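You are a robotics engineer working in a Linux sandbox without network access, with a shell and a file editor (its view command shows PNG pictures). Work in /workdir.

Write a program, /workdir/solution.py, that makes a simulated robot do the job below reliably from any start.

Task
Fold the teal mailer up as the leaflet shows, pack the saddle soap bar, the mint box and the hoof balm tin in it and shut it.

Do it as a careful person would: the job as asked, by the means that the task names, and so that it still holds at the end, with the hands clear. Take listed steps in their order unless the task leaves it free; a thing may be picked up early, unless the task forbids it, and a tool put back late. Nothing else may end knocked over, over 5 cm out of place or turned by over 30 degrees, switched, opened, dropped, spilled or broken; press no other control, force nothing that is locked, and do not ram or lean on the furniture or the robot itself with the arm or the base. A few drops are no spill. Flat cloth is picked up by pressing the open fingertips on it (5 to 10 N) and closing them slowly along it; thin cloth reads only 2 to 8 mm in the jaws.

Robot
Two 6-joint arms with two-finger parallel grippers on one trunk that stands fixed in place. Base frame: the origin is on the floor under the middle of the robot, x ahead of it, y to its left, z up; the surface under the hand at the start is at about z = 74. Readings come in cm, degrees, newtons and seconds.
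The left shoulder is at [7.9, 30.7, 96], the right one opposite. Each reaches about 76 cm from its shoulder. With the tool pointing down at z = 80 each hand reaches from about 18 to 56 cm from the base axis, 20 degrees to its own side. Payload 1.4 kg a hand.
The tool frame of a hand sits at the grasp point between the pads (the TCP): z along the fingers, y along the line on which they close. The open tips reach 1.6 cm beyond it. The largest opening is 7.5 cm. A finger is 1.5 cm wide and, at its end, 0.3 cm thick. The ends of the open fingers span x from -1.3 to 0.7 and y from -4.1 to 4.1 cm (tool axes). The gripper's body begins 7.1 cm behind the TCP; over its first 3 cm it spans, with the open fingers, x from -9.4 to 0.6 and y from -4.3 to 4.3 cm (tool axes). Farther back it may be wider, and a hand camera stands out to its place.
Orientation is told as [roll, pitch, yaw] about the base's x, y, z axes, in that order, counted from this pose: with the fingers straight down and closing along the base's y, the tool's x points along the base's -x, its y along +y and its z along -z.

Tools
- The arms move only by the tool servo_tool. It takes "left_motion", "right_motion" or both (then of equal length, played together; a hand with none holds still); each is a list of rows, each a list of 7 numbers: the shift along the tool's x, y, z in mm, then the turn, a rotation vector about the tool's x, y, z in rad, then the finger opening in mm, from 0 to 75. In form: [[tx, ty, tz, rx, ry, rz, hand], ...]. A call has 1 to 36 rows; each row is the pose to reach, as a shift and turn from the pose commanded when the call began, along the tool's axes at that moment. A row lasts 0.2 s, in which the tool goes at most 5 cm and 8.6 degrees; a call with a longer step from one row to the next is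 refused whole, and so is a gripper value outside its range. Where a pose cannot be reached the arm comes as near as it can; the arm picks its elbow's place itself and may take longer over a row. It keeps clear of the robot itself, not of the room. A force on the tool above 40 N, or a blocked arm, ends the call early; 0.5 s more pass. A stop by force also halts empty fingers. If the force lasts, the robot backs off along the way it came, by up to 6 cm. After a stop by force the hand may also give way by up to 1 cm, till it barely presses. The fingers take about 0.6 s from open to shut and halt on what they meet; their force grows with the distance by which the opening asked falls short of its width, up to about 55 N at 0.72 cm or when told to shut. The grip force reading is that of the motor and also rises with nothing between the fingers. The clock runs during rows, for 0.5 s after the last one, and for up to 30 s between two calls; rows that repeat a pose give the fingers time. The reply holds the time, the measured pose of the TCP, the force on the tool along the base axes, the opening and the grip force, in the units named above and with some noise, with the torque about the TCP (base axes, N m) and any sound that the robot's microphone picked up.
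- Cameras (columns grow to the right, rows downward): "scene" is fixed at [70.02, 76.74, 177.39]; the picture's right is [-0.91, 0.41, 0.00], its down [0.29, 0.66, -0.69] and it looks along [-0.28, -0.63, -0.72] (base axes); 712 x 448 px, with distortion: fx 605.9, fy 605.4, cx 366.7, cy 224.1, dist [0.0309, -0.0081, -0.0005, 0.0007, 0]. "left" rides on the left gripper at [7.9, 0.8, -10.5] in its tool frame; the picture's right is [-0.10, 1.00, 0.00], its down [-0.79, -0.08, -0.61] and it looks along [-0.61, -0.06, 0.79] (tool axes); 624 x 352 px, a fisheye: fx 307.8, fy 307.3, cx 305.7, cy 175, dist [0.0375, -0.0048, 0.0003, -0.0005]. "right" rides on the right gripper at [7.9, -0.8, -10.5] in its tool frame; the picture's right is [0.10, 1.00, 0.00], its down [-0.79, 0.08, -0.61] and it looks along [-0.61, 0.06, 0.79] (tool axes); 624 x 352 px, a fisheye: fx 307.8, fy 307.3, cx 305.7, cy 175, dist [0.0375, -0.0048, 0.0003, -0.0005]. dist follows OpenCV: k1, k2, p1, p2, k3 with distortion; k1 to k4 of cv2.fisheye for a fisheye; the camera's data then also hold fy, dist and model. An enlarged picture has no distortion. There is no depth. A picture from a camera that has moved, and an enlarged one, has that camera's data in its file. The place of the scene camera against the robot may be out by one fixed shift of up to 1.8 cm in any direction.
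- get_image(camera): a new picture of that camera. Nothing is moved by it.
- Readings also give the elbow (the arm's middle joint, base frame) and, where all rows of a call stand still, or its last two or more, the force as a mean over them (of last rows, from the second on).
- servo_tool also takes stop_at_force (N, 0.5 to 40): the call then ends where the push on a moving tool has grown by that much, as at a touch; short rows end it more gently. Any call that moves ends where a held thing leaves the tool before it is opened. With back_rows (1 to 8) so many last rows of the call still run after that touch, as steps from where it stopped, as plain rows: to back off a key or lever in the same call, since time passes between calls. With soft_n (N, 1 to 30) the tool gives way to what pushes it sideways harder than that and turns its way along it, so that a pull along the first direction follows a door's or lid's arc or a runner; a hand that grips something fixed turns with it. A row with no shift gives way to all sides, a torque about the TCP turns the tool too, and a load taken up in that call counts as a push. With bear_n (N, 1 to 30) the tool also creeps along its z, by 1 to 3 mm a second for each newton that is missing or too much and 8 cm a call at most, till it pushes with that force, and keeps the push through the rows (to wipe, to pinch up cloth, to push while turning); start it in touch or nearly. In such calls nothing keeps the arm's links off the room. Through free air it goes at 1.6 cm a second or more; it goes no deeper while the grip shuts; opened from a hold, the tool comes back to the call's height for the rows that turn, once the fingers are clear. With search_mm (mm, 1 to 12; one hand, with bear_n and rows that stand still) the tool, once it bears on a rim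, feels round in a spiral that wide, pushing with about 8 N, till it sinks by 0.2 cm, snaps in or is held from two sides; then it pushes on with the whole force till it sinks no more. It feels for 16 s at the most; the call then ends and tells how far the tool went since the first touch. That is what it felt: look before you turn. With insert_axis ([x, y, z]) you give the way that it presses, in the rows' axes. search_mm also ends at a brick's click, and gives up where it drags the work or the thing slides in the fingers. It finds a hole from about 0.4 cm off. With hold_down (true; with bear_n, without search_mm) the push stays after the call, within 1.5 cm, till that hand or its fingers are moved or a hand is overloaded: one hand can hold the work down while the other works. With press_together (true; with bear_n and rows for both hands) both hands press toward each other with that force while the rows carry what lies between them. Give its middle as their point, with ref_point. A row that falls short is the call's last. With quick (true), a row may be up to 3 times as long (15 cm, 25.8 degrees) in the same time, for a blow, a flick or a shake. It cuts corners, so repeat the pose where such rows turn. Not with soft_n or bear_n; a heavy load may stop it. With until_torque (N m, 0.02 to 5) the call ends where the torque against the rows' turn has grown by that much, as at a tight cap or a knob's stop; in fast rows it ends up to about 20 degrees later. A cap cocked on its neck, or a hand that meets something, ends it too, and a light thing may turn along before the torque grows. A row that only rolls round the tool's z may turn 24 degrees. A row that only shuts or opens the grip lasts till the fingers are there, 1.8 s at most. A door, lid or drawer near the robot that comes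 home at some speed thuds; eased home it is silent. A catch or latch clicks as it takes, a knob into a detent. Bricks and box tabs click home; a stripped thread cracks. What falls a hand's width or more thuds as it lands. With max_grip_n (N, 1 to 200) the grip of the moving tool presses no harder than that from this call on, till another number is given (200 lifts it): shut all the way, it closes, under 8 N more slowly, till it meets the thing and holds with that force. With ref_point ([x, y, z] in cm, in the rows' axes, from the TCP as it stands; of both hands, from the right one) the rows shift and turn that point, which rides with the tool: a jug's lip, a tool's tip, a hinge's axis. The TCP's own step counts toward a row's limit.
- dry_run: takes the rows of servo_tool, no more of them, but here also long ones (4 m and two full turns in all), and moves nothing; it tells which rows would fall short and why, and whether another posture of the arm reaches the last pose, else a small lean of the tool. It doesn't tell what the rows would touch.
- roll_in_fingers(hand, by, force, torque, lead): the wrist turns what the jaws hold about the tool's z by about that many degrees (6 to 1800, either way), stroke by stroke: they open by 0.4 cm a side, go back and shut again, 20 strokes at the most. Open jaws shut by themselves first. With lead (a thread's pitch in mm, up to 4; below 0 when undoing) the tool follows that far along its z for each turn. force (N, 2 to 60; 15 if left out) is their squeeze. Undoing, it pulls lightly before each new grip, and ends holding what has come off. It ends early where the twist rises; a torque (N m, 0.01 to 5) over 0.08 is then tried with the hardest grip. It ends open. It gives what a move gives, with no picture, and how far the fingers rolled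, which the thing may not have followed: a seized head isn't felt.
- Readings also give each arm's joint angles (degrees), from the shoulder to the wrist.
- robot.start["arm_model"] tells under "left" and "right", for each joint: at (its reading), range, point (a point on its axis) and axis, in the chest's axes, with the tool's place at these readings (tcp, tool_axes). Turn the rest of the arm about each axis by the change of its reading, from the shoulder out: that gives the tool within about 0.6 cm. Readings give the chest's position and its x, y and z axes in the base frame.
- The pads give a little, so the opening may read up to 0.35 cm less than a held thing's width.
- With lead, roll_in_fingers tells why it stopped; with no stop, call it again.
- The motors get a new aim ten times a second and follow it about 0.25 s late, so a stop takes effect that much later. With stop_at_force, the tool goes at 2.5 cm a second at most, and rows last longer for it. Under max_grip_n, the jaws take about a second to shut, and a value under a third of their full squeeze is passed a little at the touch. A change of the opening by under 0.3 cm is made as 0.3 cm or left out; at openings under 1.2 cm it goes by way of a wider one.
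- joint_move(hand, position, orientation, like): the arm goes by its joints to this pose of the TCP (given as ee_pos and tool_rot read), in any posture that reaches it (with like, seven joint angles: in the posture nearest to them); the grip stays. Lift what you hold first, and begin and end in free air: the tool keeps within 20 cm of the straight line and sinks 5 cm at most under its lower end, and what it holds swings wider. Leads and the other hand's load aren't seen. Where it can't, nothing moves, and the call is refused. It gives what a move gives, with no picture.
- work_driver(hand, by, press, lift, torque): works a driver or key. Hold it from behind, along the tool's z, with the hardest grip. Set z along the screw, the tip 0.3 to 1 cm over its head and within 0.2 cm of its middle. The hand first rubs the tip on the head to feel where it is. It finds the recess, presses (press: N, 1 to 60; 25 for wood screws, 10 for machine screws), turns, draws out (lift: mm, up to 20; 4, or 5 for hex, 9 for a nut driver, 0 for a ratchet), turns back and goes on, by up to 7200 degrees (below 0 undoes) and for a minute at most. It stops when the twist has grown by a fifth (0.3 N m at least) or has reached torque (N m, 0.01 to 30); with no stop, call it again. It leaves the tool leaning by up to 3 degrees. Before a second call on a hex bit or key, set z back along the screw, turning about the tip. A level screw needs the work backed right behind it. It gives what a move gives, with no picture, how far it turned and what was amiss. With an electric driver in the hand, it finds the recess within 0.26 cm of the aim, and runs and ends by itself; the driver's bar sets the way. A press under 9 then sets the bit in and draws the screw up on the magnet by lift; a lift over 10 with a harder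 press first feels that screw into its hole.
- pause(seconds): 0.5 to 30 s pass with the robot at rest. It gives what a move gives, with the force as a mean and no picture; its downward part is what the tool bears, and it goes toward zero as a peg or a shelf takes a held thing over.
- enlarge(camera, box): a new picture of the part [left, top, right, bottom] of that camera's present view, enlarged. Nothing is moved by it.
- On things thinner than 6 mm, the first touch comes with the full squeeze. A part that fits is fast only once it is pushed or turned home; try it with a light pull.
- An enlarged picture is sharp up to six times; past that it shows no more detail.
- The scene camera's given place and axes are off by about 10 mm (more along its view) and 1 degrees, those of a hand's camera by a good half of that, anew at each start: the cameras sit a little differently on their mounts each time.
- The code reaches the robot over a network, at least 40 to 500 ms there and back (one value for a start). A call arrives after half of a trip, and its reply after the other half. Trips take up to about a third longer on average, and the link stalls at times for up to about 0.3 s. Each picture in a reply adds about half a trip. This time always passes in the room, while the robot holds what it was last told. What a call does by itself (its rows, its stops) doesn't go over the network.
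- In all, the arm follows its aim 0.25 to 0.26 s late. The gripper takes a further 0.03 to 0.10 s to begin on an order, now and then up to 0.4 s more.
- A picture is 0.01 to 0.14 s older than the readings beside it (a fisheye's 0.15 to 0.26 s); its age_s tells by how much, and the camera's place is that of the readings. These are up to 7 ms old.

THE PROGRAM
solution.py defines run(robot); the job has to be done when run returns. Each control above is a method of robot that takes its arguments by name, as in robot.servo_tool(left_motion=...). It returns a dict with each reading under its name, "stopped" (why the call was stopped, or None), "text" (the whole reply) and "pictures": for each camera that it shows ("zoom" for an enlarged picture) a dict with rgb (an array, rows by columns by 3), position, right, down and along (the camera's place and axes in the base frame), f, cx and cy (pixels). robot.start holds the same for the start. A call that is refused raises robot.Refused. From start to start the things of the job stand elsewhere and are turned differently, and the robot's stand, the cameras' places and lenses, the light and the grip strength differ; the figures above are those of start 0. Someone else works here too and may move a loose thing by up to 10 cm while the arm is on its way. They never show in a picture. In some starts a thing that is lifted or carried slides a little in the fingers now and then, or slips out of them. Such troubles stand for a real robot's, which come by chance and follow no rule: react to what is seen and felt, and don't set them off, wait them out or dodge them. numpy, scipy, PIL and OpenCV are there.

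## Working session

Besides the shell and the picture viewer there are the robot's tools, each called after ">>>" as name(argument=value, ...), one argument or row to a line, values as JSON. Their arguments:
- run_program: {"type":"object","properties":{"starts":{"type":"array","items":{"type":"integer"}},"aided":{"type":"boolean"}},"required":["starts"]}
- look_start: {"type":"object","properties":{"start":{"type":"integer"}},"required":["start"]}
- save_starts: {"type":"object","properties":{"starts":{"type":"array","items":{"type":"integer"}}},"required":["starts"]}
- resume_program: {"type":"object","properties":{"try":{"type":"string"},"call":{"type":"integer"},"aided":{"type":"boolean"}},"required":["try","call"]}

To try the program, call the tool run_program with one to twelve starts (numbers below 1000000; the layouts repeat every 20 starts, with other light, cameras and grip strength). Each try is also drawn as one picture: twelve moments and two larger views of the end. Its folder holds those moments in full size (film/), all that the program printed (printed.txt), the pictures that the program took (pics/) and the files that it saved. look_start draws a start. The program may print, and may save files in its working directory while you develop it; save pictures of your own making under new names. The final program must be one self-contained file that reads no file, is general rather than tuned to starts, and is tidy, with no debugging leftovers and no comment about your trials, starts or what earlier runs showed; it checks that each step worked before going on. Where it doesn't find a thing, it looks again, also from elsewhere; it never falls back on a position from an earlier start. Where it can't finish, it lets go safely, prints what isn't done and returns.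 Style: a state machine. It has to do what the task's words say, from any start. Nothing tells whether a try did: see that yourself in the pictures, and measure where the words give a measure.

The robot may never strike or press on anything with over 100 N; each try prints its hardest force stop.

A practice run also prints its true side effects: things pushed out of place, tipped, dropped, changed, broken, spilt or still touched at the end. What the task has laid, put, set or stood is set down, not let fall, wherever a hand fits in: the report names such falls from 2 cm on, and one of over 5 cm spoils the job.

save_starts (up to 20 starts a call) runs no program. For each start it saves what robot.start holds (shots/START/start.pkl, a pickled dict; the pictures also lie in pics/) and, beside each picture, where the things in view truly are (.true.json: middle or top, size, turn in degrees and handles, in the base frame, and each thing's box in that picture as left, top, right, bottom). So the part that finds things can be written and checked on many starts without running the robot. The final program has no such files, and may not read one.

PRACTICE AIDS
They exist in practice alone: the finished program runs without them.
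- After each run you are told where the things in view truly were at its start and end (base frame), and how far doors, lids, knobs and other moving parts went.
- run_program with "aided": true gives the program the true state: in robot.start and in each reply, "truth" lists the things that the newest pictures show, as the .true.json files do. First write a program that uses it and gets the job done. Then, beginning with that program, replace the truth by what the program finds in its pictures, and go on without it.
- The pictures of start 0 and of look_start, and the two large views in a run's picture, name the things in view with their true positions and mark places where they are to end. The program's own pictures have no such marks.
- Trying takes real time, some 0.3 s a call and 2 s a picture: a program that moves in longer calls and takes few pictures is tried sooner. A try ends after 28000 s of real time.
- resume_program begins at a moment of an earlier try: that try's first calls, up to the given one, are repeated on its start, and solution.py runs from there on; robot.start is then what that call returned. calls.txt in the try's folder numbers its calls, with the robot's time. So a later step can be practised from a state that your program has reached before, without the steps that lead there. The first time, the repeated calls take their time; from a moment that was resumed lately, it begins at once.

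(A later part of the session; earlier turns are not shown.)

```bash
cd /workdir; cat src/f_job.py
```

```text
# ---------------------------------------------------------------- the job

LOOK = Pose(vec(14, -4, 17), tool(55, (-28, 18)), 7.5)
ASIDE = Pose(vec(25, -4, 16), tool(35, (-20, 10)), 7.5)
SURVEY = [Pose(vec(*tip), tool(yaw, lean), 7.5) for tip, yaw, lean in (
    ((22, -9, 22), 0, (0, 0)), ((30, -4, 21), -65, (8, 8)), ((24, 3, 20), -10, (0, 14)),
    ((17, -5, 21), 70, (-8, 0)), ((15, -6, 15), 30, (-25, 0)))]
CLOSE_VIEWS = [Pose(vec(*tip), tool(yaw, lean), 7.5) for tip, yaw, lean in (
    ((16, 0, 7), 20, (10, 0)), ((8, -9, 8), 0, (0, 28)), ((3, -2, 8), -45, (0, 5)), ((6, 5, 10), 0, (0, 22)),
    ((5, 0, 8), 0, (-30, 0)), ((6, -5, 9), 45, (-18, 18)), ((8, 0, 8), 80, (-40, 0)), ((10, 3, 10), 60, (0, 0)))]

# Outlines on one side of the mailer: what has to lie on the table, and what the card and the hands take up
# in front of the leaflet.
FOOTING = [(10, -6), (10, 6), (2, -9.5)]
FLAT_OUTLINE = [(0, 28), (7, 27.6), (14, 19.5), (19, 14)]
LEAD_OUTLINE = [(25, 21), (29, 18), (31, 14)]
WORK_OUTLINE = [(0, 20), (12, 21), (25, 21), (33, 17), (39, 3)]

# Boxes (middle X, Y, half width, half depth) that the card sweeps, or in which the fingers pass low over the table.
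BLANK_ZONES = [(0, 0, 22.6, 5.4), (0, 4.8, 13.7, 16.3), (0, 24, 7.8, 3.2)]
SHOVEL_ZONE = (18, 14.5, 5.5, 7.5)
WORK_ZONES = [(0, 0.5, 31, 6.5), (0, 15, 14.5, 28.5)]

SHUT = {'lid': 90, 'tuck': 90, 'left wing': 90, 'right wing': 90}
TRIES = 4


def outline(mailer, points, sides=(-1, 1)):
    return mailer.world([(side * x, y, 0) for side in sides for x, y in points])


class Plan:
    """The place for the first creases, which need the most room, the place for all the rest,
    and the hand that leads the first creases."""

    def __init__(self, ground):
        self.ground = ground
        grid = [SQUARE.but({'x': x, 'y': y, 'yaw': yaw})
                for x in np.arange(29.5, 42) for y in np.arange(-8, 9, 2) for yaw in (-95, -90, -85)]
        self.first, self.lead = min(((mailer, hand) for hand in ('right', 'left') for mailer in grid), key=self.flat_cost)
        self.work = min(grid, key=lambda mailer: self.cost(mailer, outline(mailer, WORK_OUTLINE), 1.2))

    def cost(self, mailer, reach, x_spread):
        lack = (np.maximum(-on_map(self.ground.room, reach), 0).max()
                + np.maximum(0.5 - on_map(self.ground.table, outline(mailer, FOOTING)), 0).max())
        return (4 * lack + ((mailer['x'] - SQUARE['x']) / x_spread) ** 2
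                + (mailer['y'] / 5) ** 2 + ((mailer['yaw'] + 90) / 4) ** 2)

    def flat_cost(self, choice):
        mailer, hand = choice
        reach = np.vstack([outline(mailer, FLAT_OUTLINE), outline(mailer, LEAD_OUTLINE, [SIDE[hand]])])
        return self.cost(mailer, reach, 6)

    def clearance(self, points, blank):
        """How far points lie from where the card and the fingers have yet to pass; blank is the mailer while flat."""
        zones = [(self.work, zone) for zone in WORK_ZONES]
        if blank:
            zones.append((self.first, vec(SIDE[self.lead], 1, 1, 1) * SHOVEL_ZONE))
            zones += [(blank.toward(self.first, part), zone) for part in (0.25, 0.5, 0.75, 1) for zone in BLANK_ZONES]
        beyond = np.array([np.abs(mailer.local(points)[..., :2] - zone[:2]) - zone[2:] for mailer, zone in zones])
        return (np.linalg.norm(np.maximum(beyond, 0), axis=-1) + np.minimum(beyond.max(-1), 0)).min(0)

    def parking_place(self, item, spot, taken, blank, farthest):
        """The nearest place for this thing that is out of the way, handy and clear of the points that are taken."""
        hand, points = hand_for(spot.centre), MAP_POINTS[::2, ::2].reshape(-1, 3)
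        reach = np.linalg.norm((points - arm_base(SIDE[hand]))[:, :2], axis=1)
        points, reach = points[(reach > 28) & (reach < farthest)], reach[(reach > 28) & (reach < farthest)]
        corners = footprint(item, points, bearing(hand, points))
        clear, inside = self.clearance(corners, blank).min(-1), on_map(self.ground.table, corners).min(-1)
        apart = np.min([np.linalg.norm(corners - point, axis=-1).min(-1) for point in taken] or [clear + 9], 0)
        lacks = [(3 - clear) / 2, 5 * (1.2 - clear), (4 - inside) / 2, 5 * (1 - inside), (5 - apart) / 2, 5 * (2.5 - apart),
                 32 - reach, 30 - points[:, 0], 10 + SIDE[hand] * points[:, 1]]
        cost = 10 * np.maximum(lacks, 0).sum(0) + np.linalg.norm(points - spot.centre, axis=1) + np.abs(reach - 40) / 2
        return points[cost.argmin()]


class Job(Moves):
    """A state machine: after each step it looks, and the next state follows from what it then finds undone."""

    def __init__(self, robot):
        super().__init__(Rig(robot), None)
        self.carrier = Carrier(self.rig)
        self.sessions, self.calibrated = [], False
        self.ground = self.plan = self.lead = self.tin_hand = None
        self.spots, self.packed, self.locked = {}, set(), set()
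        self.tries = Counter()

    def run(self):
        while state := self.next_state():
            self.tries[state] += 1
            if self.tries[state] > TRIES * (3 if state == ('shift',) else 1):
                print('Not done:', ' '.join(state).replace('_', ' '), 'and what follows it.')
                return
            self.attempt(state)

    def attempt(self, state):
        try:
            getattr(self, state[0])(*state[1:])
        except (Setback, self.rig.robot.Refused) as setback:
            print(' '.join(state), '-', setback)
            self.recover()

    def next_state(self):
        mailer = self.mailer
        if mailer is None:
            return ('survey',)
        ears = {hand: min(mailer[f'{hand} front ear'], mailer[f'{hand} back ear']) for hand in HANDS}
        begun, flat = max(ears.values()) > 40, self.flat()
        if len(self.packed) == len(ITEMS) and self.opening() < 60:
            return None if self.opening() < 4 else ('press',) if self.opening() < 31 else ('close',)
        for item in ITEMS:
            if not self.locked and self.in_the_way(item):
                return 'park', item.name
        if not mailer.near(self.plan.first if flat else self.plan.work, 2.2, 4.5):
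            return ('shift',)
        if not self.calibrated:
            return ('calibrate',)
        if flat:
            return ('crease',)
        for wall in ('back', 'front'):
            if not begun and mailer[wall] < 80 - 4 * self.tries[wall + '_wall',]:
                return (wall + '_wall',)
        for hand in (OTHER[self.lead], self.lead):
            if ears[hand] < 78 and mailer[f'{hand} outer'] < 70:
                return 'ears', hand
        for hand in (self.lead, OTHER[self.lead]):
            if not self.rolled(hand):
                return 'side', hand
            if hand not in self.locked:
                return 'lock', hand
        for item in ITEMS:
            if item.name not in self.packed:
                return 'pack', item.name
        if mailer['tuck'] < 65 and min(mailer[f'{hand} wing'] for hand in HANDS) < 40:
            return ('tuck',)
        for hand in HANDS:
            if mailer[f'{hand} wing'] < 84 - 2 * self.tries['wing', hand]:
                return 'wing', hand
        return ('close',)

    def rolled(self, hand):
        return self.mailer[f'{hand} outer'] > 80 and self.mailer[f'{hand} top'] + self.mailer[f'{hand} inner'] > 165

    def flat(self):
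        """The mailer, as long as its front and back creases are not broken."""
        if min(self.mailer['back'] - 22, self.mailer['front'] - 7) < 0:
            return self.mailer

    def in_the_way(self, item):
        spot = self.spots.get(item.name)
        return spot and self.plan.clearance(footprint(item, spot.centre, spot.heading), self.flat()).min() < 0.5

    # ------------------------------------------------------------ looking

    def both(self, pose, mailer=None, **options):
        self.rig.move({hand: arm.sweep(self.placed(hand, pose, mailer or self.stand()))
                       for hand, arm in self.rig.hands.items()}, speed=3.5, turn=7, **options)

    def stand(self):
        """The frame for looking and waiting: the mailer's, as far as that is safe for the hands."""
        return SQUARE.but({'x': np.clip(self.mailer['x'], 34, 41), 'y': np.clip(self.mailer['y'], -8, 8)})

    def look(self, expected=None):
        """Finds the mailer anew, starting from the creases' expected angles."""
        self.mailer = self.mailer.but(expected or {})
        self.both(LOOK, rest=5)
        self.mailer = self.measure([self.rig.view(hand) for hand in HANDS])

    def measure(self, views):
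        fixed = [name for hand in self.locked for name in side_creases(hand)]
        mailer, self.agreement = estimate(views, self.mailer, [name for name in CREASES if name not in fixed])
        return mailer

    def in_box(self, points):
        return np.all(np.abs(self.mailer.local(points)[..., :2]) < (8, 4.6), -1)

    def find(self, item, views, boxed=False):
        if boxed:
            return find_item(item, views, self.in_box, CARD)
        return find_item(item, views, lambda points: on_map(self.ground.table, points) > 0)

    def fit_arms(self, blank, views):
        """Adds these views of the flat blank to the arms' calibration; gives the blank's true place."""
        sessions = self.sessions + [(blank, [view for view in views if fit_camera(view, blank) > 50])]
        for _ in range(2):
            if min(sum(view.hand == hand for view in sessions[-1][1]) for hand in HANDS) < 2:
                raise Setback('too few pictures show the blank')
            blanks, misfits = calibrate(self.rig.hands, sessions)
            good = iter(misfits < 3)
            sessions = [(blank, [view for view in views if next(good)]) for blank, (_, views) in zip(blanks, sessions)]
            if misfits.max() < 3:
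                break
        self.sessions = sessions
        self.rig.wait()
        for view in views:
            arm = self.rig.hands[view.hand]
            view.eye, view.axes = arm.camera(view.q + arm.deviation(view.q, view.lead))
        for arm in self.rig.hands.values():
            arm.recalibrated(self.rig.reply)
        return blanks[-1]

    def survey(self):
        views = []
        for pose in SURVEY:
            self.both(pose, SQUARE, rest=5)
            views += [self.rig.view(hand) for hand in HANDS]
        blank = search_blank(views)
        if blank is None:
            raise Setback('no flat mailer is in sight')
        self.mailer = self.fit_arms(blank, views)
        self.ground = Ground(views, self.mailer)
        self.plan = Plan(self.ground)
        self.lead = self.plan.lead
        self.spots = {item.name: spot for item in ITEMS if (spot := self.find(item, views))}

    def calibrate(self):
        views, stand = [], self.stand().but({'x': max(self.mailer['x'], 36)})
        self.both(ASIDE)
        for hand, arm in self.rig.hands.items():
            for pose in [self.placed(hand, pose, stand) for pose in CLOSE_VIEWS] + [self.placed(hand, LOOK, self.stand())]:
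                if arm.ease(pose) > 0:
                    self.rig.move({hand: [pose]}, speed=3, turn=6, rest=5)
                    views.append(self.rig.view(hand))
            self.go(hand, ASIDE, speed=3.5)
        self.mailer = self.fit_arms(self.mailer, views)
        self.calibrated = True
        self.look()

    def recover(self):
        """Lets go, backs out the way that the fingers came, and looks."""
        for _ in range(3):
            try:
                self.back_out()
                if self.mailer:
                    self.look()
                return
            except (Setback, self.rig.robot.Refused) as setback:
                print('backing out -', setback)

    def back_out(self):
        rig, paths = self.rig, {}
        if rig.adrift:
            rig.regain()
        if rig.laden:
            self.carrier.put_aside(rig.laden)
        for hand, arm in rig.hands.items():
            held = rig.at(hand).gap
            free = Pose(arm.pose.tip, arm.pose.R, min(held + 2, 7.5) if held > 0.1 else 0)
            away = [free._replace(tip=free.tip - back * free.R[:, 2] + rise * EZ) for back, rise in ((8, 1), (5, 1), (0, 5))]
            low = free.tip[2] < TABLE + 18
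            paths[hand] = [free._replace(gap=arm.pose.gap), free, free, max(away, key=lambda pose: min(arm.ease(pose), 0)) if low else free]
        rig.move(paths, speed=1.5)

    # ------------------------------------------------------------ folding

    def shift(self):
        mailer, goal = self.mailer, self.plan.first if self.flat() else self.plan.work
        if mailer['front'] > 60:
            self.rig.move({OTHER[self.lead]: [self.placed(OTHER[self.lead], ASIDE, self.stand())]})
            self.drag_by_wall(self.lead, goal)
        else:
            self.drag(goal, [(12.5, 0), (19, 0)] + ([(11, 8), (10.5, 17)] if mailer['back'] < 12 else []))
        self.look()

    def crease(self):
        """Breaks the front and the back crease, from under the lid."""
        lead, other = self.lead, OTHER[self.lead]
        cramped = np.clip((34.5 - self.mailer['x']) / 5, 0, 1)
        self.go(lead, Pose(vec(20, 10, 12), tool(10, (-15, 12)), 3.5))
        self.hold(other, 7, 15.5, 21, 3 + 12 * sind(self.mailer['back']), (-33, 8), 0.2)
        if self.mailer[f'{lead} wing'] < 8:
            self.scoop_wing(lead)
        self.slide_under_lid(lead)
        if self.where(lead)[0] > 7.8:
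            raise Setback('the finger did not get under the lid')
        self.let_go(other, 3)
        self.hold(other, 2, -7.4, 22, 2.5, (-30 + 12 * cramped, -12 * cramped))
        self.tip_base(lead)
        self.let_go(other, 4)
        self.hold(other, 6.5, 0.3, 23, 3, (-35, 10 - 5 * cramped))
        self.raise_back_wall(lead)
        self.let_go(other, 8)
        self.go(lead, Pose(vec(21, 8, 12), tool(20, (-45, 10)), 7.5))
        self.look({'front': 18, 'back': 42, f'{lead} wing': 14})

    def back_wall(self):
        lead, other = self.lead, OTHER[self.lead]
        self.go(lead, Pose(vec(23, 5, 14), tool(50, (-48, 5)), 7.5))
        self.hold(other, 5.5, -1.5, 25, 4, (-38, 12))
        self.bend_back_wall(lead, 11 + 4 * self.tries['back_wall',])
        self.let_go(other, 8)
        self.look({'back': 87, 'lid': -38, 'left back ear': -34, 'right back ear': -34})

    def front_wall(self):
        lead, other = self.lead, OTHER[self.lead]
        self.go(lead, Pose(vec(17, -10, 10), tool(85, (-38, 8))))
        self.hold(other, 5.5, 1.8, 25, 5)
        self.bend_front_wall(lead, 8 + 4 * self.tries['front_wall',])
        self.let_go(other, 10)
        self.look({'front': 87, 'left front ear': -14, 'right front ear': -14})

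    def ears(self, hand):
        other, due = OTHER[hand], [wall for wall in ('front', 'back') if self.mailer[f'{hand} {wall} ear'] < 78]
        self.go(hand, Pose(vec(22, -2, 11), tool(10, (-48, 0))))
        self.clasp(other)
        self.mailer = self.mailer.but({'front': 90})
        for wall in due:
            self.fold_ear(hand, wall)
        self.go(hand, Pose(vec(22, 0, 12), tool(30, (-40, 0))))
        self.unclasp(other)
        self.look({'front': 84, 'back': min(self.mailer['back'], 72), **{f'{hand} {wall} ear': 93 for wall in due}})

    def side(self, hand):
        other = OTHER[hand]
        self.go(hand, Pose(vec(22, -1, 11), tool(10, (-48, 10))))
        self.clasp(other)
        if self.mailer['back'] < 84:
            self.right_back_wall(hand)
        self.raise_side(hand)
        if not self.roll_side(hand):
            raise Setback('the inner wall did not roll over')
        self.unclasp(other)
        self.go(other, Pose(vec(22, -3, 14), tool(0, (-25, 15)), 5))
        if self.lock_side(hand):
            self.locked.add(hand)
        self.unclasp(hand)
        self.look({'front': 88, 'back': 88, **{f'{hand} {part}': 90 for part in ('outer', 'top', 'inner', 'front ear', 'back ear')}})

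    def lock(self, hand):
        self.go(OTHER[hand], ASIDE)
        self.straddle_side(hand)
        if self.lock_side(hand, 12 + 4 * self.tries['lock', hand]) or self.tries['lock', hand] > 1:
            self.locked.add(hand)
        self.unclasp(hand)
        self.look()

    def tuck(self):
        """One hand holds the lid upright while the other folds the tuck flap and the wing on its side."""
        holder = min(HANDS, key=lambda hand: (self.mailer[f'{hand} wing'] > 40, SIDE[hand] * (self.mailer['y'] + 1.5) < 0))
        other = OTHER[holder]
        self.go(holder, Pose(vec(24, 3, 15), tool(45, (-45, 0)), 7.5))
        self.clasp(other, force=12, height=3, opening=4)
        self.clasp_lid(holder)
        self.unclasp(other)
        self.go(other, Pose(vec(12, 1, 24), tool(80, (-45, 12)), 4.5))
        self.fold_tuck(other, 135 + 4 * self.tries['tuck',])
        self.go(other, Pose(vec(16, 1, 21), tool(50, (-55, 10))))
        if self.mailer[f'{other} wing'] < 84:
            self.go(other, Pose(vec(20, 7, 16), tool(10, (-65, 10))))
            self.fold_wing(other, 0.7, 155)
        self.stand_lid(holder)
        self.unclasp(holder)
        self.look({'lid': -4, 'tuck': 80, f'{other} wing': 92})

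    def wing(self, hand):
        other = OTHER[hand]
        self.go(hand, Pose(vec(24, 7, 15), tool(30, (-60, 10))))
        self.clasp(other, force=14, height=3, opening=4)
        self.fold_wing(hand, 1.9, 162 + 3 * self.tries['wing', hand])
        self.unclasp(other)
        self.look({f'{hand} wing': 88})

    def over_lid(self):
        """Brings the nearer hand over the lid and the other one aside."""
        hand = 'right' if self.mailer['y'] < 1.5 else 'left'
        self.go(OTHER[hand], ASIDE)
        self.go(hand, Pose(vec(14, 0, 23), tool(70, (-40, 10)), 6))
        return hand

    def close(self):
        hand = self.over_lid()
        self.take_lid(hand)
        self.lower_lid(hand)
        self.press_lid(hand, 12)
        self.look(SHUT)

    def press(self):
        hand = self.over_lid()
        self.go(hand, self.pressing_lid(self.opening() + 25, 0))
        self.go(hand, self.pressing_lid(self.opening(), 2), speed=0.8)
        self.press_lid(hand, 12 + 3 * self.tries['press',])
        self.look(SHUT)

    # ------------------------------------------------------------ packing

    def search(self, item):
        """Looks for a thing from one place after another."""
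        for pose in SURVEY[:4]:
            self.both(pose, SQUARE, rest=5)
            if spot := self.find(item, [self.rig.view(hand) for hand in HANDS]):
                return spot
        raise Setback(f'the {item.name} is not in sight')

    def parking_place(self, item, spot, farthest):
        taken = [point for other in ITEMS if other != item and other.name in self.spots
                 for point in footprint(other, *self.spots[other.name][:2])]
        return self.plan.parking_place(item, spot, taken, self.flat(), farthest)

    def look_closely(self, item, grasp, spot, tolerance):
        """Whether the hand's camera finds the thing where the grasp expects it; and both, set right."""
        found = self.find(item, [self.rig.view(grasp.hand)])
        if not found:
            return False, grasp, None
        turn = wrap(found.heading - grasp.heading, 180) if item.length > item.width else 0
        agreed = np.linalg.norm(found.centre - spot.centre) < tolerance and abs(turn) < 12
        return agreed, grasp._replace(heading=grasp.heading + turn), found

    def pick(self, item, leans=LEANS):
        """Finds the thing, brings it within reach if need be, and takes it once a close look agrees."""
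        spot = self.spots.pop(item.name, None)
        self.both(ASIDE)
        for _ in range(6):
            spot = spot or self.search(item)
            grasp = self.carrier.plan_grasp(item, spot, self.mailer, leans)
            if grasp is None:
                spot = self.carrier.fetch(item, spot, self.parking_place(item, spot, 44), self.mailer)
                spot = self.carrier.plan_grasp(item, spot, self.mailer, leans) and spot
                continue
            self.carrier.hover(grasp, spot)
            agreed, grasp, spot = self.look_closely(item, grasp, spot, 2.0)
            if not agreed:
                continue
            self.carrier.reach_round(grasp, spot)
            agreed, grasp, nearer = self.look_closely(item, grasp, spot, 1.2)
            spot = nearer or spot
            if agreed or not nearer:        # from so low down the sheen may hide its colour; the grip will tell
                self.carrier.take(item, grasp, spot)
                return grasp, spot
            self.carrier.back_off(grasp.hand)
        raise Setback(f'the {item.name} could not be taken')

    def park(self, name):
        item = next(item for item in ITEMS if item.name == name)
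        grasp, spot = self.pick(item)
        goal = self.parking_place(item, spot, 49 + min(grasp.lean, 15) / 3)
        grasp = grasp._replace(heading=bearing(grasp.hand, goal))
        self.carrier.travel(grasp.hand, over(goal, *grasp[1:], GRIP_HEIGHT + 3, 0), 0)
        self.carrier.set_down(item, grasp, goal)
        self.spots[name] = self.find(item, [self.rig.view(grasp.hand)]) or self.search(item)
        self.rig.move({grasp.hand: [over(goal, *grasp[1:], 14, 7.5)]}, speed=3.5)

    def pack(self, name):
        """The boxes go in side by side against the back wall, and the tin beside them, on the side that it comes from."""
        item = next(item for item in ITEMS if item.name == name)
        tin = item.length == item.width
        if not self.tin_hand:
            self.tin_hand = hand_for((self.spots.get(ITEMS[-1].name) or self.search(ITEMS[-1])).centre)
        side = SIDE[self.tin_hand]
        if tin:
            self.make_room(self.tin_hand)
        grasp, _ = self.pick(item, LEANS[:2] if tin else LEANS)
        hand, mailer = grasp.hand, self.mailer
        grasp = grasp._replace(heading=mailer['yaw'] + 90 + 90 * side * tin)
        slot, beside = mailer.world(side * item.slot * EX), mailer.world(vec(19 * SIDE[hand], -1, 0))
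        self.carrier.travel(hand, over(beside, *grasp[1:], GRIP_HEIGHT + 2, 0), 0)
        self.carrier.check_hold(item, hand)
        self.rig.move({hand: [over(place, *grasp[1:], GRIP_HEIGHT + HEIGHT + 1.8, 0) for place in (beside, slot)]}, rest=4)
        self.carrier.set_down(item, grasp, slot, CARD, mailer.R @ (-0.8 * side * EX if tin else 1.1 * EY))
        self.rig.move({hand: [over(slot, *grasp[1:], 12, 7.5, 3)]}, rest=4)
        if self.find(item, [self.rig.view(hand)], True):
            self.packed.add(name)
        self.look()

    def make_room(self, hand):
        """Opens the fingers between the side wall and the boxes, which slides these together and away from it."""
        def pose(z, inner, outer):
            return Pose(vec((inner + outer) / 2, 1.1, z), tool(0, (0, 15)), outer - inner)

        self.go(OTHER[hand], ASIDE)
        self.go(hand, pose(10, 4.9, 6.1))
        self.go(hand, pose(1, 4.9, 6.1), speed=1.5, rest=1)
        self.go(hand, pose(1, 2.2, 7), speed=0.3, rest=2)
        self.go(hand, pose(1, 3, 6.6), pose(11, 3, 6.6), speed=1.5)


def run(robot):
    Job(robot).run()
```

```bash
cd /workdir; cat src/c_rig.py src/e_items.py dev/w.py dev/o.py dev/hooks.py
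```

```text
# ---------------------------------------------------------------- motion

Pose = namedtuple('Pose', 'tip R gap push at', defaults=(0.0, np.zeros(3), TIP))
Pose.__doc__ = """Place of the point between the fingertips, attitude, opening, and the push on the work
with the point of the tool where it acts."""

ROW_SHIFT, ROW_TURN, ROWS_IN_CALL = 4.8, 8.2, 36


def between(a, b, part):
    R = rotvec(part * logrot(b.R @ a.R.T)) @ a.R
    return Pose(a.tip + part * (b.tip - a.tip), R, *(x + part * (y - x) for x, y in zip(a[2:], b[2:])))


def turn_between(a, b):
    return np.linalg.norm(logrot(a @ b.T))


def read_pose(reply, hand, gap):
    R = Rotation.from_euler('xyz', reply[hand + '_tool_rot'], degrees=True).as_matrix() @ DOWN
    return Pose(vec(*reply[hand + '_ee_pos']), R, gap)


class Hand(Arm):
    """Turns wanted poses and pushes into aims for the soft, sticky joints."""

    def __init__(self, hand, start):
        super().__init__(hand, start)
        self.name = hand
        self.take_over(start, min(start[hand + '_finger_gap'], 7.5))

    def take_over(self, reply, gap):
        """Goes on from where the arm is read to be, as at the start and after a stop."""
        self.aim, self.lead = read_pose(reply, self.name, gap), np.zeros(6)
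        self.recalibrated(reply)

    def recalibrated(self, reply):
        self.pose = self.measured(reply)._replace(gap=self.aim.gap)
        self.q = self.joints(self.pose)[0]

    def measured(self, reply):
        q = read_joints(reply, self.name)
        chain = forward(self.side, q + self.deviation(q, self.lead))
        return Pose(chain.tcp + chain.R @ TIP, chain.R, reply[self.name + '_finger_gap'])

    def joints(self, pose):
        return inverse(self.side, pose.tip - pose.R @ TIP, pose.R)

    def ease(self, *poses):
        """How easily all these poses are taken up; below 0, one is out of reach or too near the trunk."""
        solutions = [(*self.joints(pose), pose.gap) for pose in poses]
        return min(min(margin - 4, 5 * (trunk_clearance(self.side, q, gap) - 0.7)) for q, margin, gap in solutions)

    def sweep(self, pose):
        """A path to the pose that turns each joint evenly, and so stays within its range."""
        chains = forward(self.side, np.linspace(self.q, self.joints(pose)[0], 9)[1:-1])
        gaps = np.linspace(self.pose.gap, pose.gap, 9)[1:-1]
        return [Pose(tcp + R @ TIP, R, gap) for tcp, R, gap in zip(chains.tcp, chains.R, gaps)] + [pose]

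    def aim_at(self, pose):
        """The pose of the TCP to ask for, so that the tool takes up this pose and pushes as it tells."""
        q = self.joints(pose)[0]
        self.lead = np.clip(self.lead + 6 * (q - self.q), -DEAD_BAND, DEAD_BAND)
        self.q, self.pose = q, pose
        chain = forward(self.side, q)
        give = joint_torques(chain, chain.tcp + chain.R @ pose.at, pose.push) / STIFFNESS
        q = np.clip(q - self.deviation(q, self.lead) + self.lead - DROOP + give, JOINT_LOW, JOINT_HIGH)
        return Pose(*forward(self.side, q)[:2], pose.gap)

    def row(self, aim):
        shift, turn = self.aim.R.T @ (aim.tip - self.aim.tip), logrot(self.aim.R.T @ aim.R)
        return [*map(float, np.r_[10 * shift, np.radians(turn), np.clip(10 * aim.gap, 0, 75)])]


class Rig:
    """Both arms and their cameras."""

    def __init__(self, robot):
        self.robot, self.reply = robot, robot.start
        self.hands = {hand: Hand(hand, robot.start) for hand in HANDS}
        self.clicks, self.laden, self.adrift = 0, None, False

    def move(self, paths, speed=2.5, turn=5.0, rest=0, **options):
        """Takes each hand through its poses, in straight lines and in step with the other hand.
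        speed and turn are per row of 0.2 s; rest rows at the end let the arm catch up."""
        legs = max(map(len, paths.values()))
        paths = {hand: [self.hands[hand].pose, *path] + path[-1:] * (legs - len(path)) for hand, path in paths.items()}
        steps = {hand: [] for hand in paths}
        for leg in range(legs):
            ends = {hand: path[leg:leg + 2] for hand, path in paths.items()}
            count = int(np.ceil(max(max(np.linalg.norm(b.tip - a.tip) / speed, turn_between(a.R, b.R) / turn,
                                        np.linalg.norm(b.push - a.push) / 2.5, abs(b.gap - a.gap) / speed / 2, 0.5)
                                    for a, b in ends.values())))
            for hand, (a, b) in ends.items():
                steps[hand] += [between(a, b, (i + 1) / count) for i in range(count)]
        self.play({hand: poses + poses[-1:] * rest for hand, poses in steps.items()}, **options)

    def play(self, steps, **options):
        if any(self.hands[hand].joints(pose)[1] < -1 for hand, poses in steps.items() for pose in poses):
            raise Setback('a pose is out of reach')
        aims = [{hand: self.hands[hand].aim_at(pose) for hand, pose in zip(steps, poses)}
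                for poses in zip(*steps.values())]
        while aims:
            aims = self.send(aims, options)

    def send(self, aims, options):
        """Sends as many of the aims as fit into one call and gives those that are still to go."""
        before = {hand: arm.aim for hand, arm in self.hands.items()}
        rows, last = [], before
        for aim in aims:
            count = 1 + int(max(max(np.linalg.norm(pose.tip - last[hand].tip) / ROW_SHIFT,
                                    turn_between(pose.R, last[hand].R) / ROW_TURN) for hand, pose in aim.items()))
            rows += [{hand: between(last[hand], pose, (i + 1) / count) for hand, pose in aim.items()}
                     for i in range(count)]
            last = aim
        sent = rows[:ROWS_IN_CALL]
        self.note(self.robot.servo_tool(**options, **{hand + '_motion': [self.hands[hand].row(row[hand]) for row in sent]
                                                      for hand in sent[0]}))
        for hand, aim in sent[-1].items():
            self.hands[hand].aim = aim
        trouble = self.reply['stopped'] or ('short by' in self.reply['text'] and 'an arm fell short')
        if not trouble:
            return rows[ROWS_IN_CALL:]
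        self.adrift = not self.reply['stopped']
        row = re.search(r'row (\d+)', trouble)
        if row and 'left the tool' in trouble and not self.laden:
            for hand, arm in self.hands.items():
                arm.aim = read_pose(self.reply, hand, arm.aim.gap)
            return [{**before, **aim} for aim in rows[min(int(row[1]), len(sent)) - 1:]]
        for arm in self.hands.values():
            arm.take_over(self.reply, arm.aim.gap)
        raise Setback(trouble)

    def note(self, reply):
        self.reply = reply
        self.clicks += 'click' in reply['text'].lower()

    def regain(self):
        """After a row fell short the commanded pose is unknown; a move by joints sets it anew."""
        for hand, arm in self.hands.items():
            orientation = Rotation.from_matrix(arm.aim.R @ DOWN).as_euler('xyz', degrees=True)
            self.note(self.robot.joint_move(hand=hand, position=arm.aim.tip.tolist(), orientation=orientation.tolist(),
                                            like=self.reply[hand + '_joint angles']))
        self.adrift = False

    def wait(self, seconds=0.5):
        self.note(self.robot.pause(seconds=seconds))

    def at(self, hand):
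        return self.hands[hand].measured(self.reply)

    def view(self, hand, picture=None):
        picture = picture or self.robot.get_image(camera=hand)['pictures'][hand]
        arm = self.hands[hand]
        R = picture_axes(picture) @ arm.seat[1].T
        q = inverse(arm.side, picture['position'] - R @ arm.seat[0], R)[0]
        return View(hand, picture, q, arm.lead, arm.camera(q + arm.deviation(q, arm.lead)))


# ---------------------------------------------------------------- carrying

GRIP_FORCE = 10
GRIP_HEIGHT = 0.6       # of the fingertips above what the thing lies on
LEANS = (12, 20, 28, 35)
Grasp = namedtuple('Grasp', 'hand heading lean')


def over(centre, heading, lean, height, gap, back=0.0):
    """The pose at a thing that lies along heading, with the tips leaning that way; back is along the fingers."""
    R = rot(EZ, heading - 90) @ tool(0, (0, lean))
    return Pose(vec(*centre[:2], TABLE + height) - back * R[:, 2], R, gap)


def bearing(hand, point):
    """The direction from the arm's foot to the point."""
    x, y, _ = (point - arm_base(SIDE[hand])).T
    return np.degrees(np.arctan2(y, x))


def hand_for(point):
    return 'left' if point[1] > 0 else 'right'


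def footprint(item, centre, heading):
    """Points round the rim of a thing that lies there."""
    rim = np.array([(x, y, 0) for x in (-0.5, 0, 0.5) for y in (-0.5, 0.5)]) * vec(item.length, item.width, 0)
    return centre[..., None, :] + rim @ rot(EZ, -heading)


def card_clearance(mailer, poses):
    """How far the gripper's body and its camera keep from the mailer in these poses."""
    rim = mailer.place(RIM_PANEL[::4], RIM_POINT[::4])
    balls = np.array([pose.tip + (HULL[:, :3] - TIP) @ pose.R.T for pose in poses])
    return (np.linalg.norm(balls[..., None, :] - rim, axis=-1).min(-1) - HULL[:, 3]).min()


class Carrier:
    """Takes the loose things up, carries them and sets them down."""

    def __init__(self, rig):
        self.rig = rig

    def travel(self, hand, pose, height):
        """Goes to the pose by way of the point above it at that height."""
        high = pose._replace(tip=vec(*pose.tip[:2], max(TABLE + height, pose.tip[2])))
        self.rig.move({hand: self.rig.hands[hand].sweep(high) + [pose]}, speed=3.5, turn=7, rest=4)

    def plan_grasp(self, item, spot, mailer, leans):
        hand = hand_for(spot.centre)
        outward = bearing(hand, spot.centre)
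        headings = outward + np.arange(-90, 91, 30) if item.length == item.width else spot.heading + vec(0, 180)

        def merit(grasp):
            poses = [over(spot.centre, *grasp[1:], GRIP_HEIGHT + rise, 7.5, back) for rise, back in ((0, 0), (0, 8), (4, 0), (5, 8))]
            ease = min(self.rig.hands[hand].ease(*poses), 4 * (card_clearance(mailer, poses) - 1))
            return min(ease, 12) - grasp.lean / 10 - abs(wrap(grasp.heading - outward)) / 90 if ease > 0 else -np.inf

        best = max((Grasp(hand, heading, lean) for heading in headings for lean in leans), key=merit)
        return best if np.isfinite(merit(best)) else None

    def hover(self, grasp, spot):
        self.travel(grasp.hand, over(spot.centre, *grasp[1:], GRIP_HEIGHT, 7.5, 8), 13)

    def reach_round(self, grasp, spot):
        self.rig.move({grasp.hand: [over(spot.centre, *grasp[1:], GRIP_HEIGHT, 7.5, back) for back in (3, 0)]},
                      speed=1.4, rest=3)

    def back_off(self, hand):
        pose = self.rig.hands[hand].pose
        self.rig.move({hand: [pose._replace(tip=pose.tip + 7 * EZ)]}, rest=3)

    def take(self, item, grasp, spot):
        """Grips the thing and lifts it a little."""
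        def pose(gap, rise=0.0):
            return over(spot.centre, *grasp[1:], GRIP_HEIGHT + rise, gap)

        self.rig.move({grasp.hand: [pose(item.width + 2.2)]}, speed=1.4)
        self.rig.move({grasp.hand: [pose(0)]}, speed=4, rest=3, max_grip_n=GRIP_FORCE)
        self.rig.laden = grasp.hand
        self.check_hold(item, grasp.hand)
        self.rig.move({grasp.hand: [pose(0, 2)]}, speed=1.2)
        self.check_hold(item, grasp.hand)

    def check_hold(self, item, hand):
        if not -0.7 < self.rig.at(hand).gap - item.width < 0.5:
            raise Setback(f'the {item.name} is not in the fingers')

    def set_down(self, item, grasp, centre, floor=0.0, slide=NO_PUSH):
        """Lowers the thing at centre, slides it on by so much, and lets go."""
        def pose(gap, rise=0.0, back=0.0, slid=1):
            return over(centre + slid * slide, *grasp[1:], floor + GRIP_HEIGHT + rise, gap, back)

        self.check_hold(item, grasp.hand)
        self.rig.move({grasp.hand: [pose(0, 2.5, slid=0), pose(0, 0.7, slid=0), pose(0, 0.4), pose(0),
                                    pose(0)._replace(push=-1.5 * EZ)]}, speed=1, rest=2)
        self.rig.laden = None
        self.rig.move({grasp.hand: [pose(item.width + 0.9)]}, speed=4, rest=3)
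        self.rig.move({grasp.hand: [pose(item.width + 0.9, 2.5), pose(item.width + 0.9, 2.5, 6)]}, speed=1.5, rest=4)

    def put_aside(self, hand):
        """Lowers what the hand may still hold till it lies on something, and lets go."""
        pose = self.rig.hands[hand].pose
        self.rig.laden = None
        if self.rig.at(hand).gap > 1:
            self.rig.move({hand: [pose._replace(tip=vec(*pose.tip[:2], TABLE + GRIP_HEIGHT))]}, speed=1, rest=2)

    def fetch(self, item, spot, goal, mailer):
        """Slides a thing that can't be gripped where it lies toward goal, under a fingertip."""
        hand, way = hand_for(spot.centre), goal - spot.centre
        start = vec(*spot.centre[:2], TABLE + item.height)
        way = unit(way * vec(1, 1, 0)) * min(np.linalg.norm(way), 12)

        def poses(R):
            return [Pose(start + 5 * EZ, R), Pose(start + EZ, R), Pose(start, R, 0, -4 * EZ),
                    *(Pose(start + part * way, R, 0, 1.5 * unit(way) - 4 * EZ) for part in (0.05, 1)),
                    Pose(start + way, R), Pose(start + way + 6 * EZ, R)]

        R = max((rot(EZ, bearing(hand, start) - 90) @ tool(yaw, (0, lean))
                 for lean in (15, 30, 0, 45, -15) for yaw in (0, 60, -60, 90, -90)),
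                key=lambda R: min(self.rig.hands[hand].ease(*poses(R)), 4 * (card_clearance(mailer, poses(R)) - 1), 12))
        self.travel(hand, poses(R)[0], 13)
        self.rig.move({hand: poses(R)[1:]}, speed=0.8)
        return spot._replace(centre=spot.centre + way)
import io
ZOOM=(); WATCH=('lid','tuck','left wing','right wing'); STOP=None; SNAP=False; TRACE=(); FIRST=None; COUNT=None
def dumps(obj):
    class P(pickle.Pickler):
        def persistent_id(s,o):
            if isinstance(o,Spy): return 'robot'
            if isinstance(o,type) and globals().get(o.__name__) is o: return o.__name__
    f=io.BytesIO(); P(f).dump(obj); return f.getvalue()
def loads(b,robot=None):
    class U(pickle.Unpickler):
        def persistent_load(s,n): return robot if n=='robot' else globals()[n]
    return U(io.BytesIO(b)).load()
def pack_view(v): return dict(hand=v.hand,picture=dict(rgb=cv2.imencode('.png',v.rgb)[1],f=v.focal[0],fy=v.focal[1],cx=v.centre[0],cy=v.centre[1],dist=v.lens[:-1][::-1]),q=v.q,lead=v.lead,pose=(v.eye,v.axes))
def brief(m,seen=None): return f"M({m['x']:.1f},{m['y']:.1f},{m['yaw']:.0f}) "+' '.join(f"{abbr(k)}{'=' if seen is None or k in seen else '~'}{m[k]:.0f}" for k in NAMES[1:] if abs(m[k])>2.5)
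class Dev(Job):
    off={k:0 for k in PLACE}; state=()
    @property
    def spy(s): return s.rig.robot
    def record(s,kind,views,**more):
        pickle.dump(dict(kind=kind,state=s.state,n=s.spy.n,views=[pack_view(v) for v in views],truth=s.spy.truth,seen=s.seen(views),off=s.off,mailer=s.mailer and s.mailer.values,**more),open(f'rec_{s.spy.n:03d}_{kind}.pkl','wb'))
    def seen(s,views): return {n for v in views for n in getattr(v,'names',())}
    def aided(s): return 'teal mailer' in s.spy.truth
    def fit_arms(s,blank,views):
        s.record('cal',views,blank=blank.values,arms={h:(a.errors,a.seat) for h,a in s.rig.hands.items()}); m=super().fit_arms(blank,views)
        if s.aided(): t=s.spy.mailer(); s.off={k:m[k]-t[k] for k in PLACE}
        print('  cal',len(s.sessions[-1][1]),'of',len(views),brief(m),'off',np.array(list(s.off.values()))); return m
    def survey(s):
        super().survey(); print('  places',brief(s.plan.first),brief(s.plan.work),s.lead)
    def measure(s,views):
        s.record('look',views); m=super().measure(views); err=''
        if s.aided():
            t=s.spy.mailer(); seen={SHORT.get(n[12:]) for n in s.seen(views)}
            err=f"| {np.array([m[k]-t[k]-s.off[k] for k in PLACE])} "+' '.join(f'{abbr(k)}{m[k]-t[k]:+.0f}' for k in NAMES[1:] if k in seen and abs(m[k]-t[k])>5)
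        print(f'  saw a{s.agreement:.2f}',brief(m),err); return m
    def find(s,item,views,boxed=False):
        s.record('find'+item.name[0],views,item=item.name,level=TABLE+CARD*boxed); t=s.spy.truth.get(item.name) if item.name in s.seen(views) else None
        spot=super().find(item,views,boxed)
        print('  find',item.name.split()[-2],spot and f'{(s.mailer.local(spot.centre) if boxed else spot.centre)[:2]} {spot.heading:.0f} f{spot.fit:.2f}',*(('err',spot.centre[:2]-t['centre'][:2]) if t and spot else ())); return spot
    def attempt(s,state):
        if STOP and state[0] in STOP: print('stop before',state); raise SystemExit
        s.done=getattr(s,'done',0)+1
        if COUNT and s.done>COUNT: raise SystemExit
        s.state=state; print(f'{s.spy.n} t{s.spy.time:.0f}',*state); super().attempt(state)
        s.keep()
    def keep(s):
        for _,views in s.sessions:
            for v in views: [v.__dict__.pop(k,0) for k in list(v.__dict__) if getattr(v.__dict__[k],'size',0)>1000]
        s.rig.reply={k:v for k,v in s.rig.reply.items() if k not in('pictures','truth')}
        open(f'ck_{s.spy.n:03d}.pkl','wb').write(pickle.dumps(dict(n=s.spy.n,time=s.spy.time,job=dumps(s),truth=s.spy.truth,scene={k:v for k,v in s.spy.scene.items() if k!='rgb'})))
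_view=Rig.view
def view(rig,hand,picture=None):
    v=_view(rig,hand,picture); v.names=list(getattr(rig.robot,'new',())); return v
Rig.view=view
_move=Rig.move
def move(rig,paths,**o):
    f=sys._getframe(1); names=[]
    while f: names.append((f.f_code.co_name,f.f_lineno)); f=f.f_back
    names=[n for n in names if n[0] not in('go','move')]; hit=[n for n in names if n[0] in TRACE]
    try: _move(rig,paths,**o)
    finally:
        if hit:
            m=JOB.mailer; n=rig.robot.n
            for h in HANDS:
                p,w=rig.at(h),rig.hands[h].pose; k=vec(SIDE[h],1,1)
                if h in paths or np.abs(p.tip-w.tip).max()>.6: print(f"    {n} {names[0][0]} {h[0]}{'' if h in paths else '(idle)'} tip={(m.local(p.tip)*k).round(1)} e={((p.tip-w.tip)@m.R*k).round(1)} dR={(logrot(p.R@w.R.T)@m.R).round(0)} g={p.gap:.2f}")
            if SNAP:
                new={}
                if SNAP is True or 'z' in SNAP: zoom(rig.robot,m,*ZOOM); new.update(rig.robot.new)
                for h in HANDS:
                    if SNAP is not True and h[0] in SNAP: rig.robot.get_image(camera=h); new.update(rig.robot.new)
                t=new.get('teal mailer'); print('       ',t and f"M({t['centre'][0]},{t['centre'][1]},{t['centre'][2]},{t['yaw']:.0f})",' '.join(f"{abbr(SHORT[n[12:]])}={t['now']:.0f}" for n,t in new.items() if SHORT.get(n[12:]) in WATCH))
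Rig.move=move
def zoom(spy,m,at=(0,3,5),half=17):
    c=spy.scene; d=m.world(at)-c['position']; z=d@c['along']; u=c['cx']+c['f']*(d@c['right'])/z; v=c['cy']+c['f']*(d@c['down'])/z; r=half*c['f']/z
    spy.enlarge(camera='scene',box=[int(b) for b in (max(0,u-r*1.5),max(0,v-r),min(712,u+r*1.5),min(448,v+r))])
def begin(robot):
    if not CHECKPOINTS: return Dev(Spy(robot))
    D=[pickle.loads(zlib.decompress(base64.b64decode(c))) for c in CHECKPOINTS]; J=[(d,loads(d['job'],Spy(robot,d['n']))) for d in D]
    d,job=min(J,key=lambda j:abs(j[1].rig.reply['time']-robot.start['time'])); spy=job.rig.robot; spy.scene=d['scene']
    if spy.truth or 'truth' in robot.start: spy.truth=d['truth']
    job.done=0; job.tries.clear(); return job
@logged
def run(robot):
    global JOB
    JOB=job=begin(robot)
    try:
        if FIRST: FIRST(job)
        job.run(); print(f'end {job.spy.n} t{job.spy.time:.0f}')
    except SystemExit: pass
COUNT=0; TRACE=('FIRST',); SNAP='zl'; ZOOM=((-10,5,2),7); WATCH=('back','left back ear')
def FIRST(job):
    global TRACE
    self=job; hand='left'; wall='back'; TRACE=()
    self.go(hand, Pose(vec(22, -2, 11), tool(10, (-48, 0)))); self.clasp('right')
    back = 1
    up, inward = swing(back * EY, EZ, self.mailer[wall])
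    hinge = vec(EAR_HINGE, back * HALF_DEPTH, CARD / 2) + 2.0 * up
    rest = min(self.mailer[f'{hand} {wall} ear'], 40)
    def pose(angle, push=0.0, away=0.0):
        along, normal = swing(EX, inward, angle)
        R = rot(EZ, -np.interp(angle, (40, 130), (0, 20 + 20 * back))) @ tool(0, (-61, 0))
        return Pose(hinge + 3.2 * along - 0.6 * normal - away * R[:, 2], R, 0, push * normal)
    behind = pose(rest - 35)
    behind = behind._replace(tip=behind.tip + (min(rest, 0) / 25 - 0.6 - 0.6 * back) * inward)
    self.go(hand, behind._replace(tip=behind.tip - 7 * behind.R[:, 2]))
    self.go(hand, behind, speed=1.5, rest=1)
    TRACE=('FIRST',)
    self.go(hand,*(pose(a,1.6) for a in steps(rest-10,0,12)),speed=.8)
    for a in (24,48,66,84,102): self.go(hand,pose(a-9,1.6),pose(a,1.6),speed=.8)
    raise SystemExit


# ================================================================ development hooks
import sys, pickle, base64, time, traceback, zlib
np.set_printoptions(precision=2, suppress=True, linewidth=170)
SHORT={'front wall':'front','back wall':'back','lid':'lid','tuck flap':'tuck'}
for _h in HANDS:
    SHORT.update({f'{_h} front ear':f'{_h} front ear',f'{_h} back ear':f'{_h} back ear',f'{_h} lid wing':f'{_h} wing',f'{_h} outer wall':f'{_h} outer',f'{_h} wall top':f'{_h} top',f'{_h} inner wall':f'{_h} inner'})
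def abbr(n): return ''.join(w[0] for w in n.split()) if ' ' in n else n
class Spy:
    """Counts calls and keeps the newest truth."""
    def __init__(s,robot,n=0):
        s.robot=robot; s.n=n; s.start=robot.start; s.Refused=robot.Refused; s.truth={}; s.take(robot.start); s.time=robot.start.get('time',0); s.scene=robot.start['pictures'].get('scene')
    def take(s,r):
        s.new={t['name']:t for t in r.get('truth',[]) or []}; s.truth.update(s.new); s.time=r.get('time',getattr(s,'__dict__').get('time',0))
    def __getattr__(s,name):
        def call(**kw):
            r=getattr(s.robot,name)(**kw); s.n+=1
            if r.get('pictures'): s.take(r)
            s.time=r.get('time',s.time)
            extra=[l for l in r['text'].splitlines() if any(w in l.lower() for w in ('sound','click','heard','thud','short','could not','left the'))]
            if r.get('stopped') or extra: print('   !',s.n,r.get('stopped'),[e[:200] for e in extra])
            return r
        return call
    def mailer(s):
        m=s.truth['teal mailer']; v={'x':m['centre'][0],'y':m['centre'][1],'yaw':m['yaw']}
        v.update({SHORT[n[12:]]:t['now'] for n,t in s.truth.items() if n[12:] in SHORT and 'now' in t})
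        return Mailer(v)
    def snap(s,tag='',at=(0,3,4),half=17):
        c=s.scene; d=s.mailer().world(at)-c['position']; z=d@c['along']; u=c['cx']+c['f']*(d@c['right'])/z; v=c['cy']+c['f']*(d@c['down'])/z; r=half*c['f']/z
        s.enlarge(camera='scene',box=[int(b) for b in (max(0,u-r*1.5),max(0,v-r),min(712,u+r*1.5),min(448,v+r))])
        m=s.mailer(); seen={SHORT.get(n[12:]) for n in s.new}
        print(f"#{s.n} t{s.time:.0f} {tag} M({m['x']},{m['y']},{m['yaw']:.0f}) tilt{s.truth['teal mailer'].get('tilt')}",' '.join(f"{abbr(k)}{'=' if k in seen else '~'}{m[k]:.0f}" for k in NAMES[1:] if abs(m[k])>0.6),'?',','.join(abbr(k) for k in ('front','back','lid','tuck') if k not in seen))
        return m
def save(name,rig,**more):
    spy=rig.robot; rig.robot=None; reply=rig.reply; rig.reply={k:v for k,v in reply.items() if k!='pictures'}
    scene={k:v for k,v in spy.scene.items() if k!='rgb'}
    open(f'ck_{name}.pkl','wb').write(pickle.dumps(dict(n=spy.n,hands={h:a.__dict__|{'pose':tuple(a.pose),'aim':tuple(a.aim)[:2]} for h,a in rig.hands.items()},reply=rig.reply,sounds=rig.sounds,scene=scene,truth=spy.truth,more=more)))
    rig.robot=spy; rig.reply=reply; print('saved',name,'call',spy.n)
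def restore(robot):
    d=pickle.loads(zlib.decompress(base64.b64decode(CHECKPOINT))); rig=Rig.__new__(Rig); rig.robot=Spy(robot,d['n']); rig.robot.scene=d['scene']; rig.robot.truth=d['truth']
    rig.reply=d['reply']; rig.sounds=d['sounds']; rig.hands={}
    for h,a in d['hands'].items():
        rig.hands[h]=Hand.__new__(Hand); rig.hands[h].__dict__.update(a); rig.hands[h].pose=Pose(*a['pose']); rig.hands[h].aim=Pose(*a['aim'],a['pose'][2]); rig.adrift=False
    return rig,d['more']
def report(rig,m,hand,tag=''):
    p=rig.at(hand); w=rig.hands[hand].pose
    print(f"  {tag} {hand[0]} tip={m.local(p.tip)} e={(p.tip-w.tip)@m.R} dR={(logrot(p.R@w.R.T)@m.R).round(0)} g={p.gap}")
def keep_view(rig,hand,tag):
    v=rig.view(hand); m=rig.robot.mailer()
    pickle.dump(dict(hand=hand,picture=dict(rgb=v.rgb,f=v.focal[0],fy=v.focal[1],cx=v.centre[0],cy=v.centre[1],dist=v.lens[:-1][::-1]),q=v.q,lead=v.lead,pose=(v.eye,v.axes),truth=m.values),open(f'view_{rig.robot.n:03d}_{tag}.pkl','wb'))
    return v
def logged(body):
    def run(robot):
        out=sys.stdout; sys.stdout=open('log.txt','w',buffering=1)
        try: body(robot)
        except Exception: print(traceback.format_exc()[-900:])
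        finally: sys.stdout=out
    return run
```

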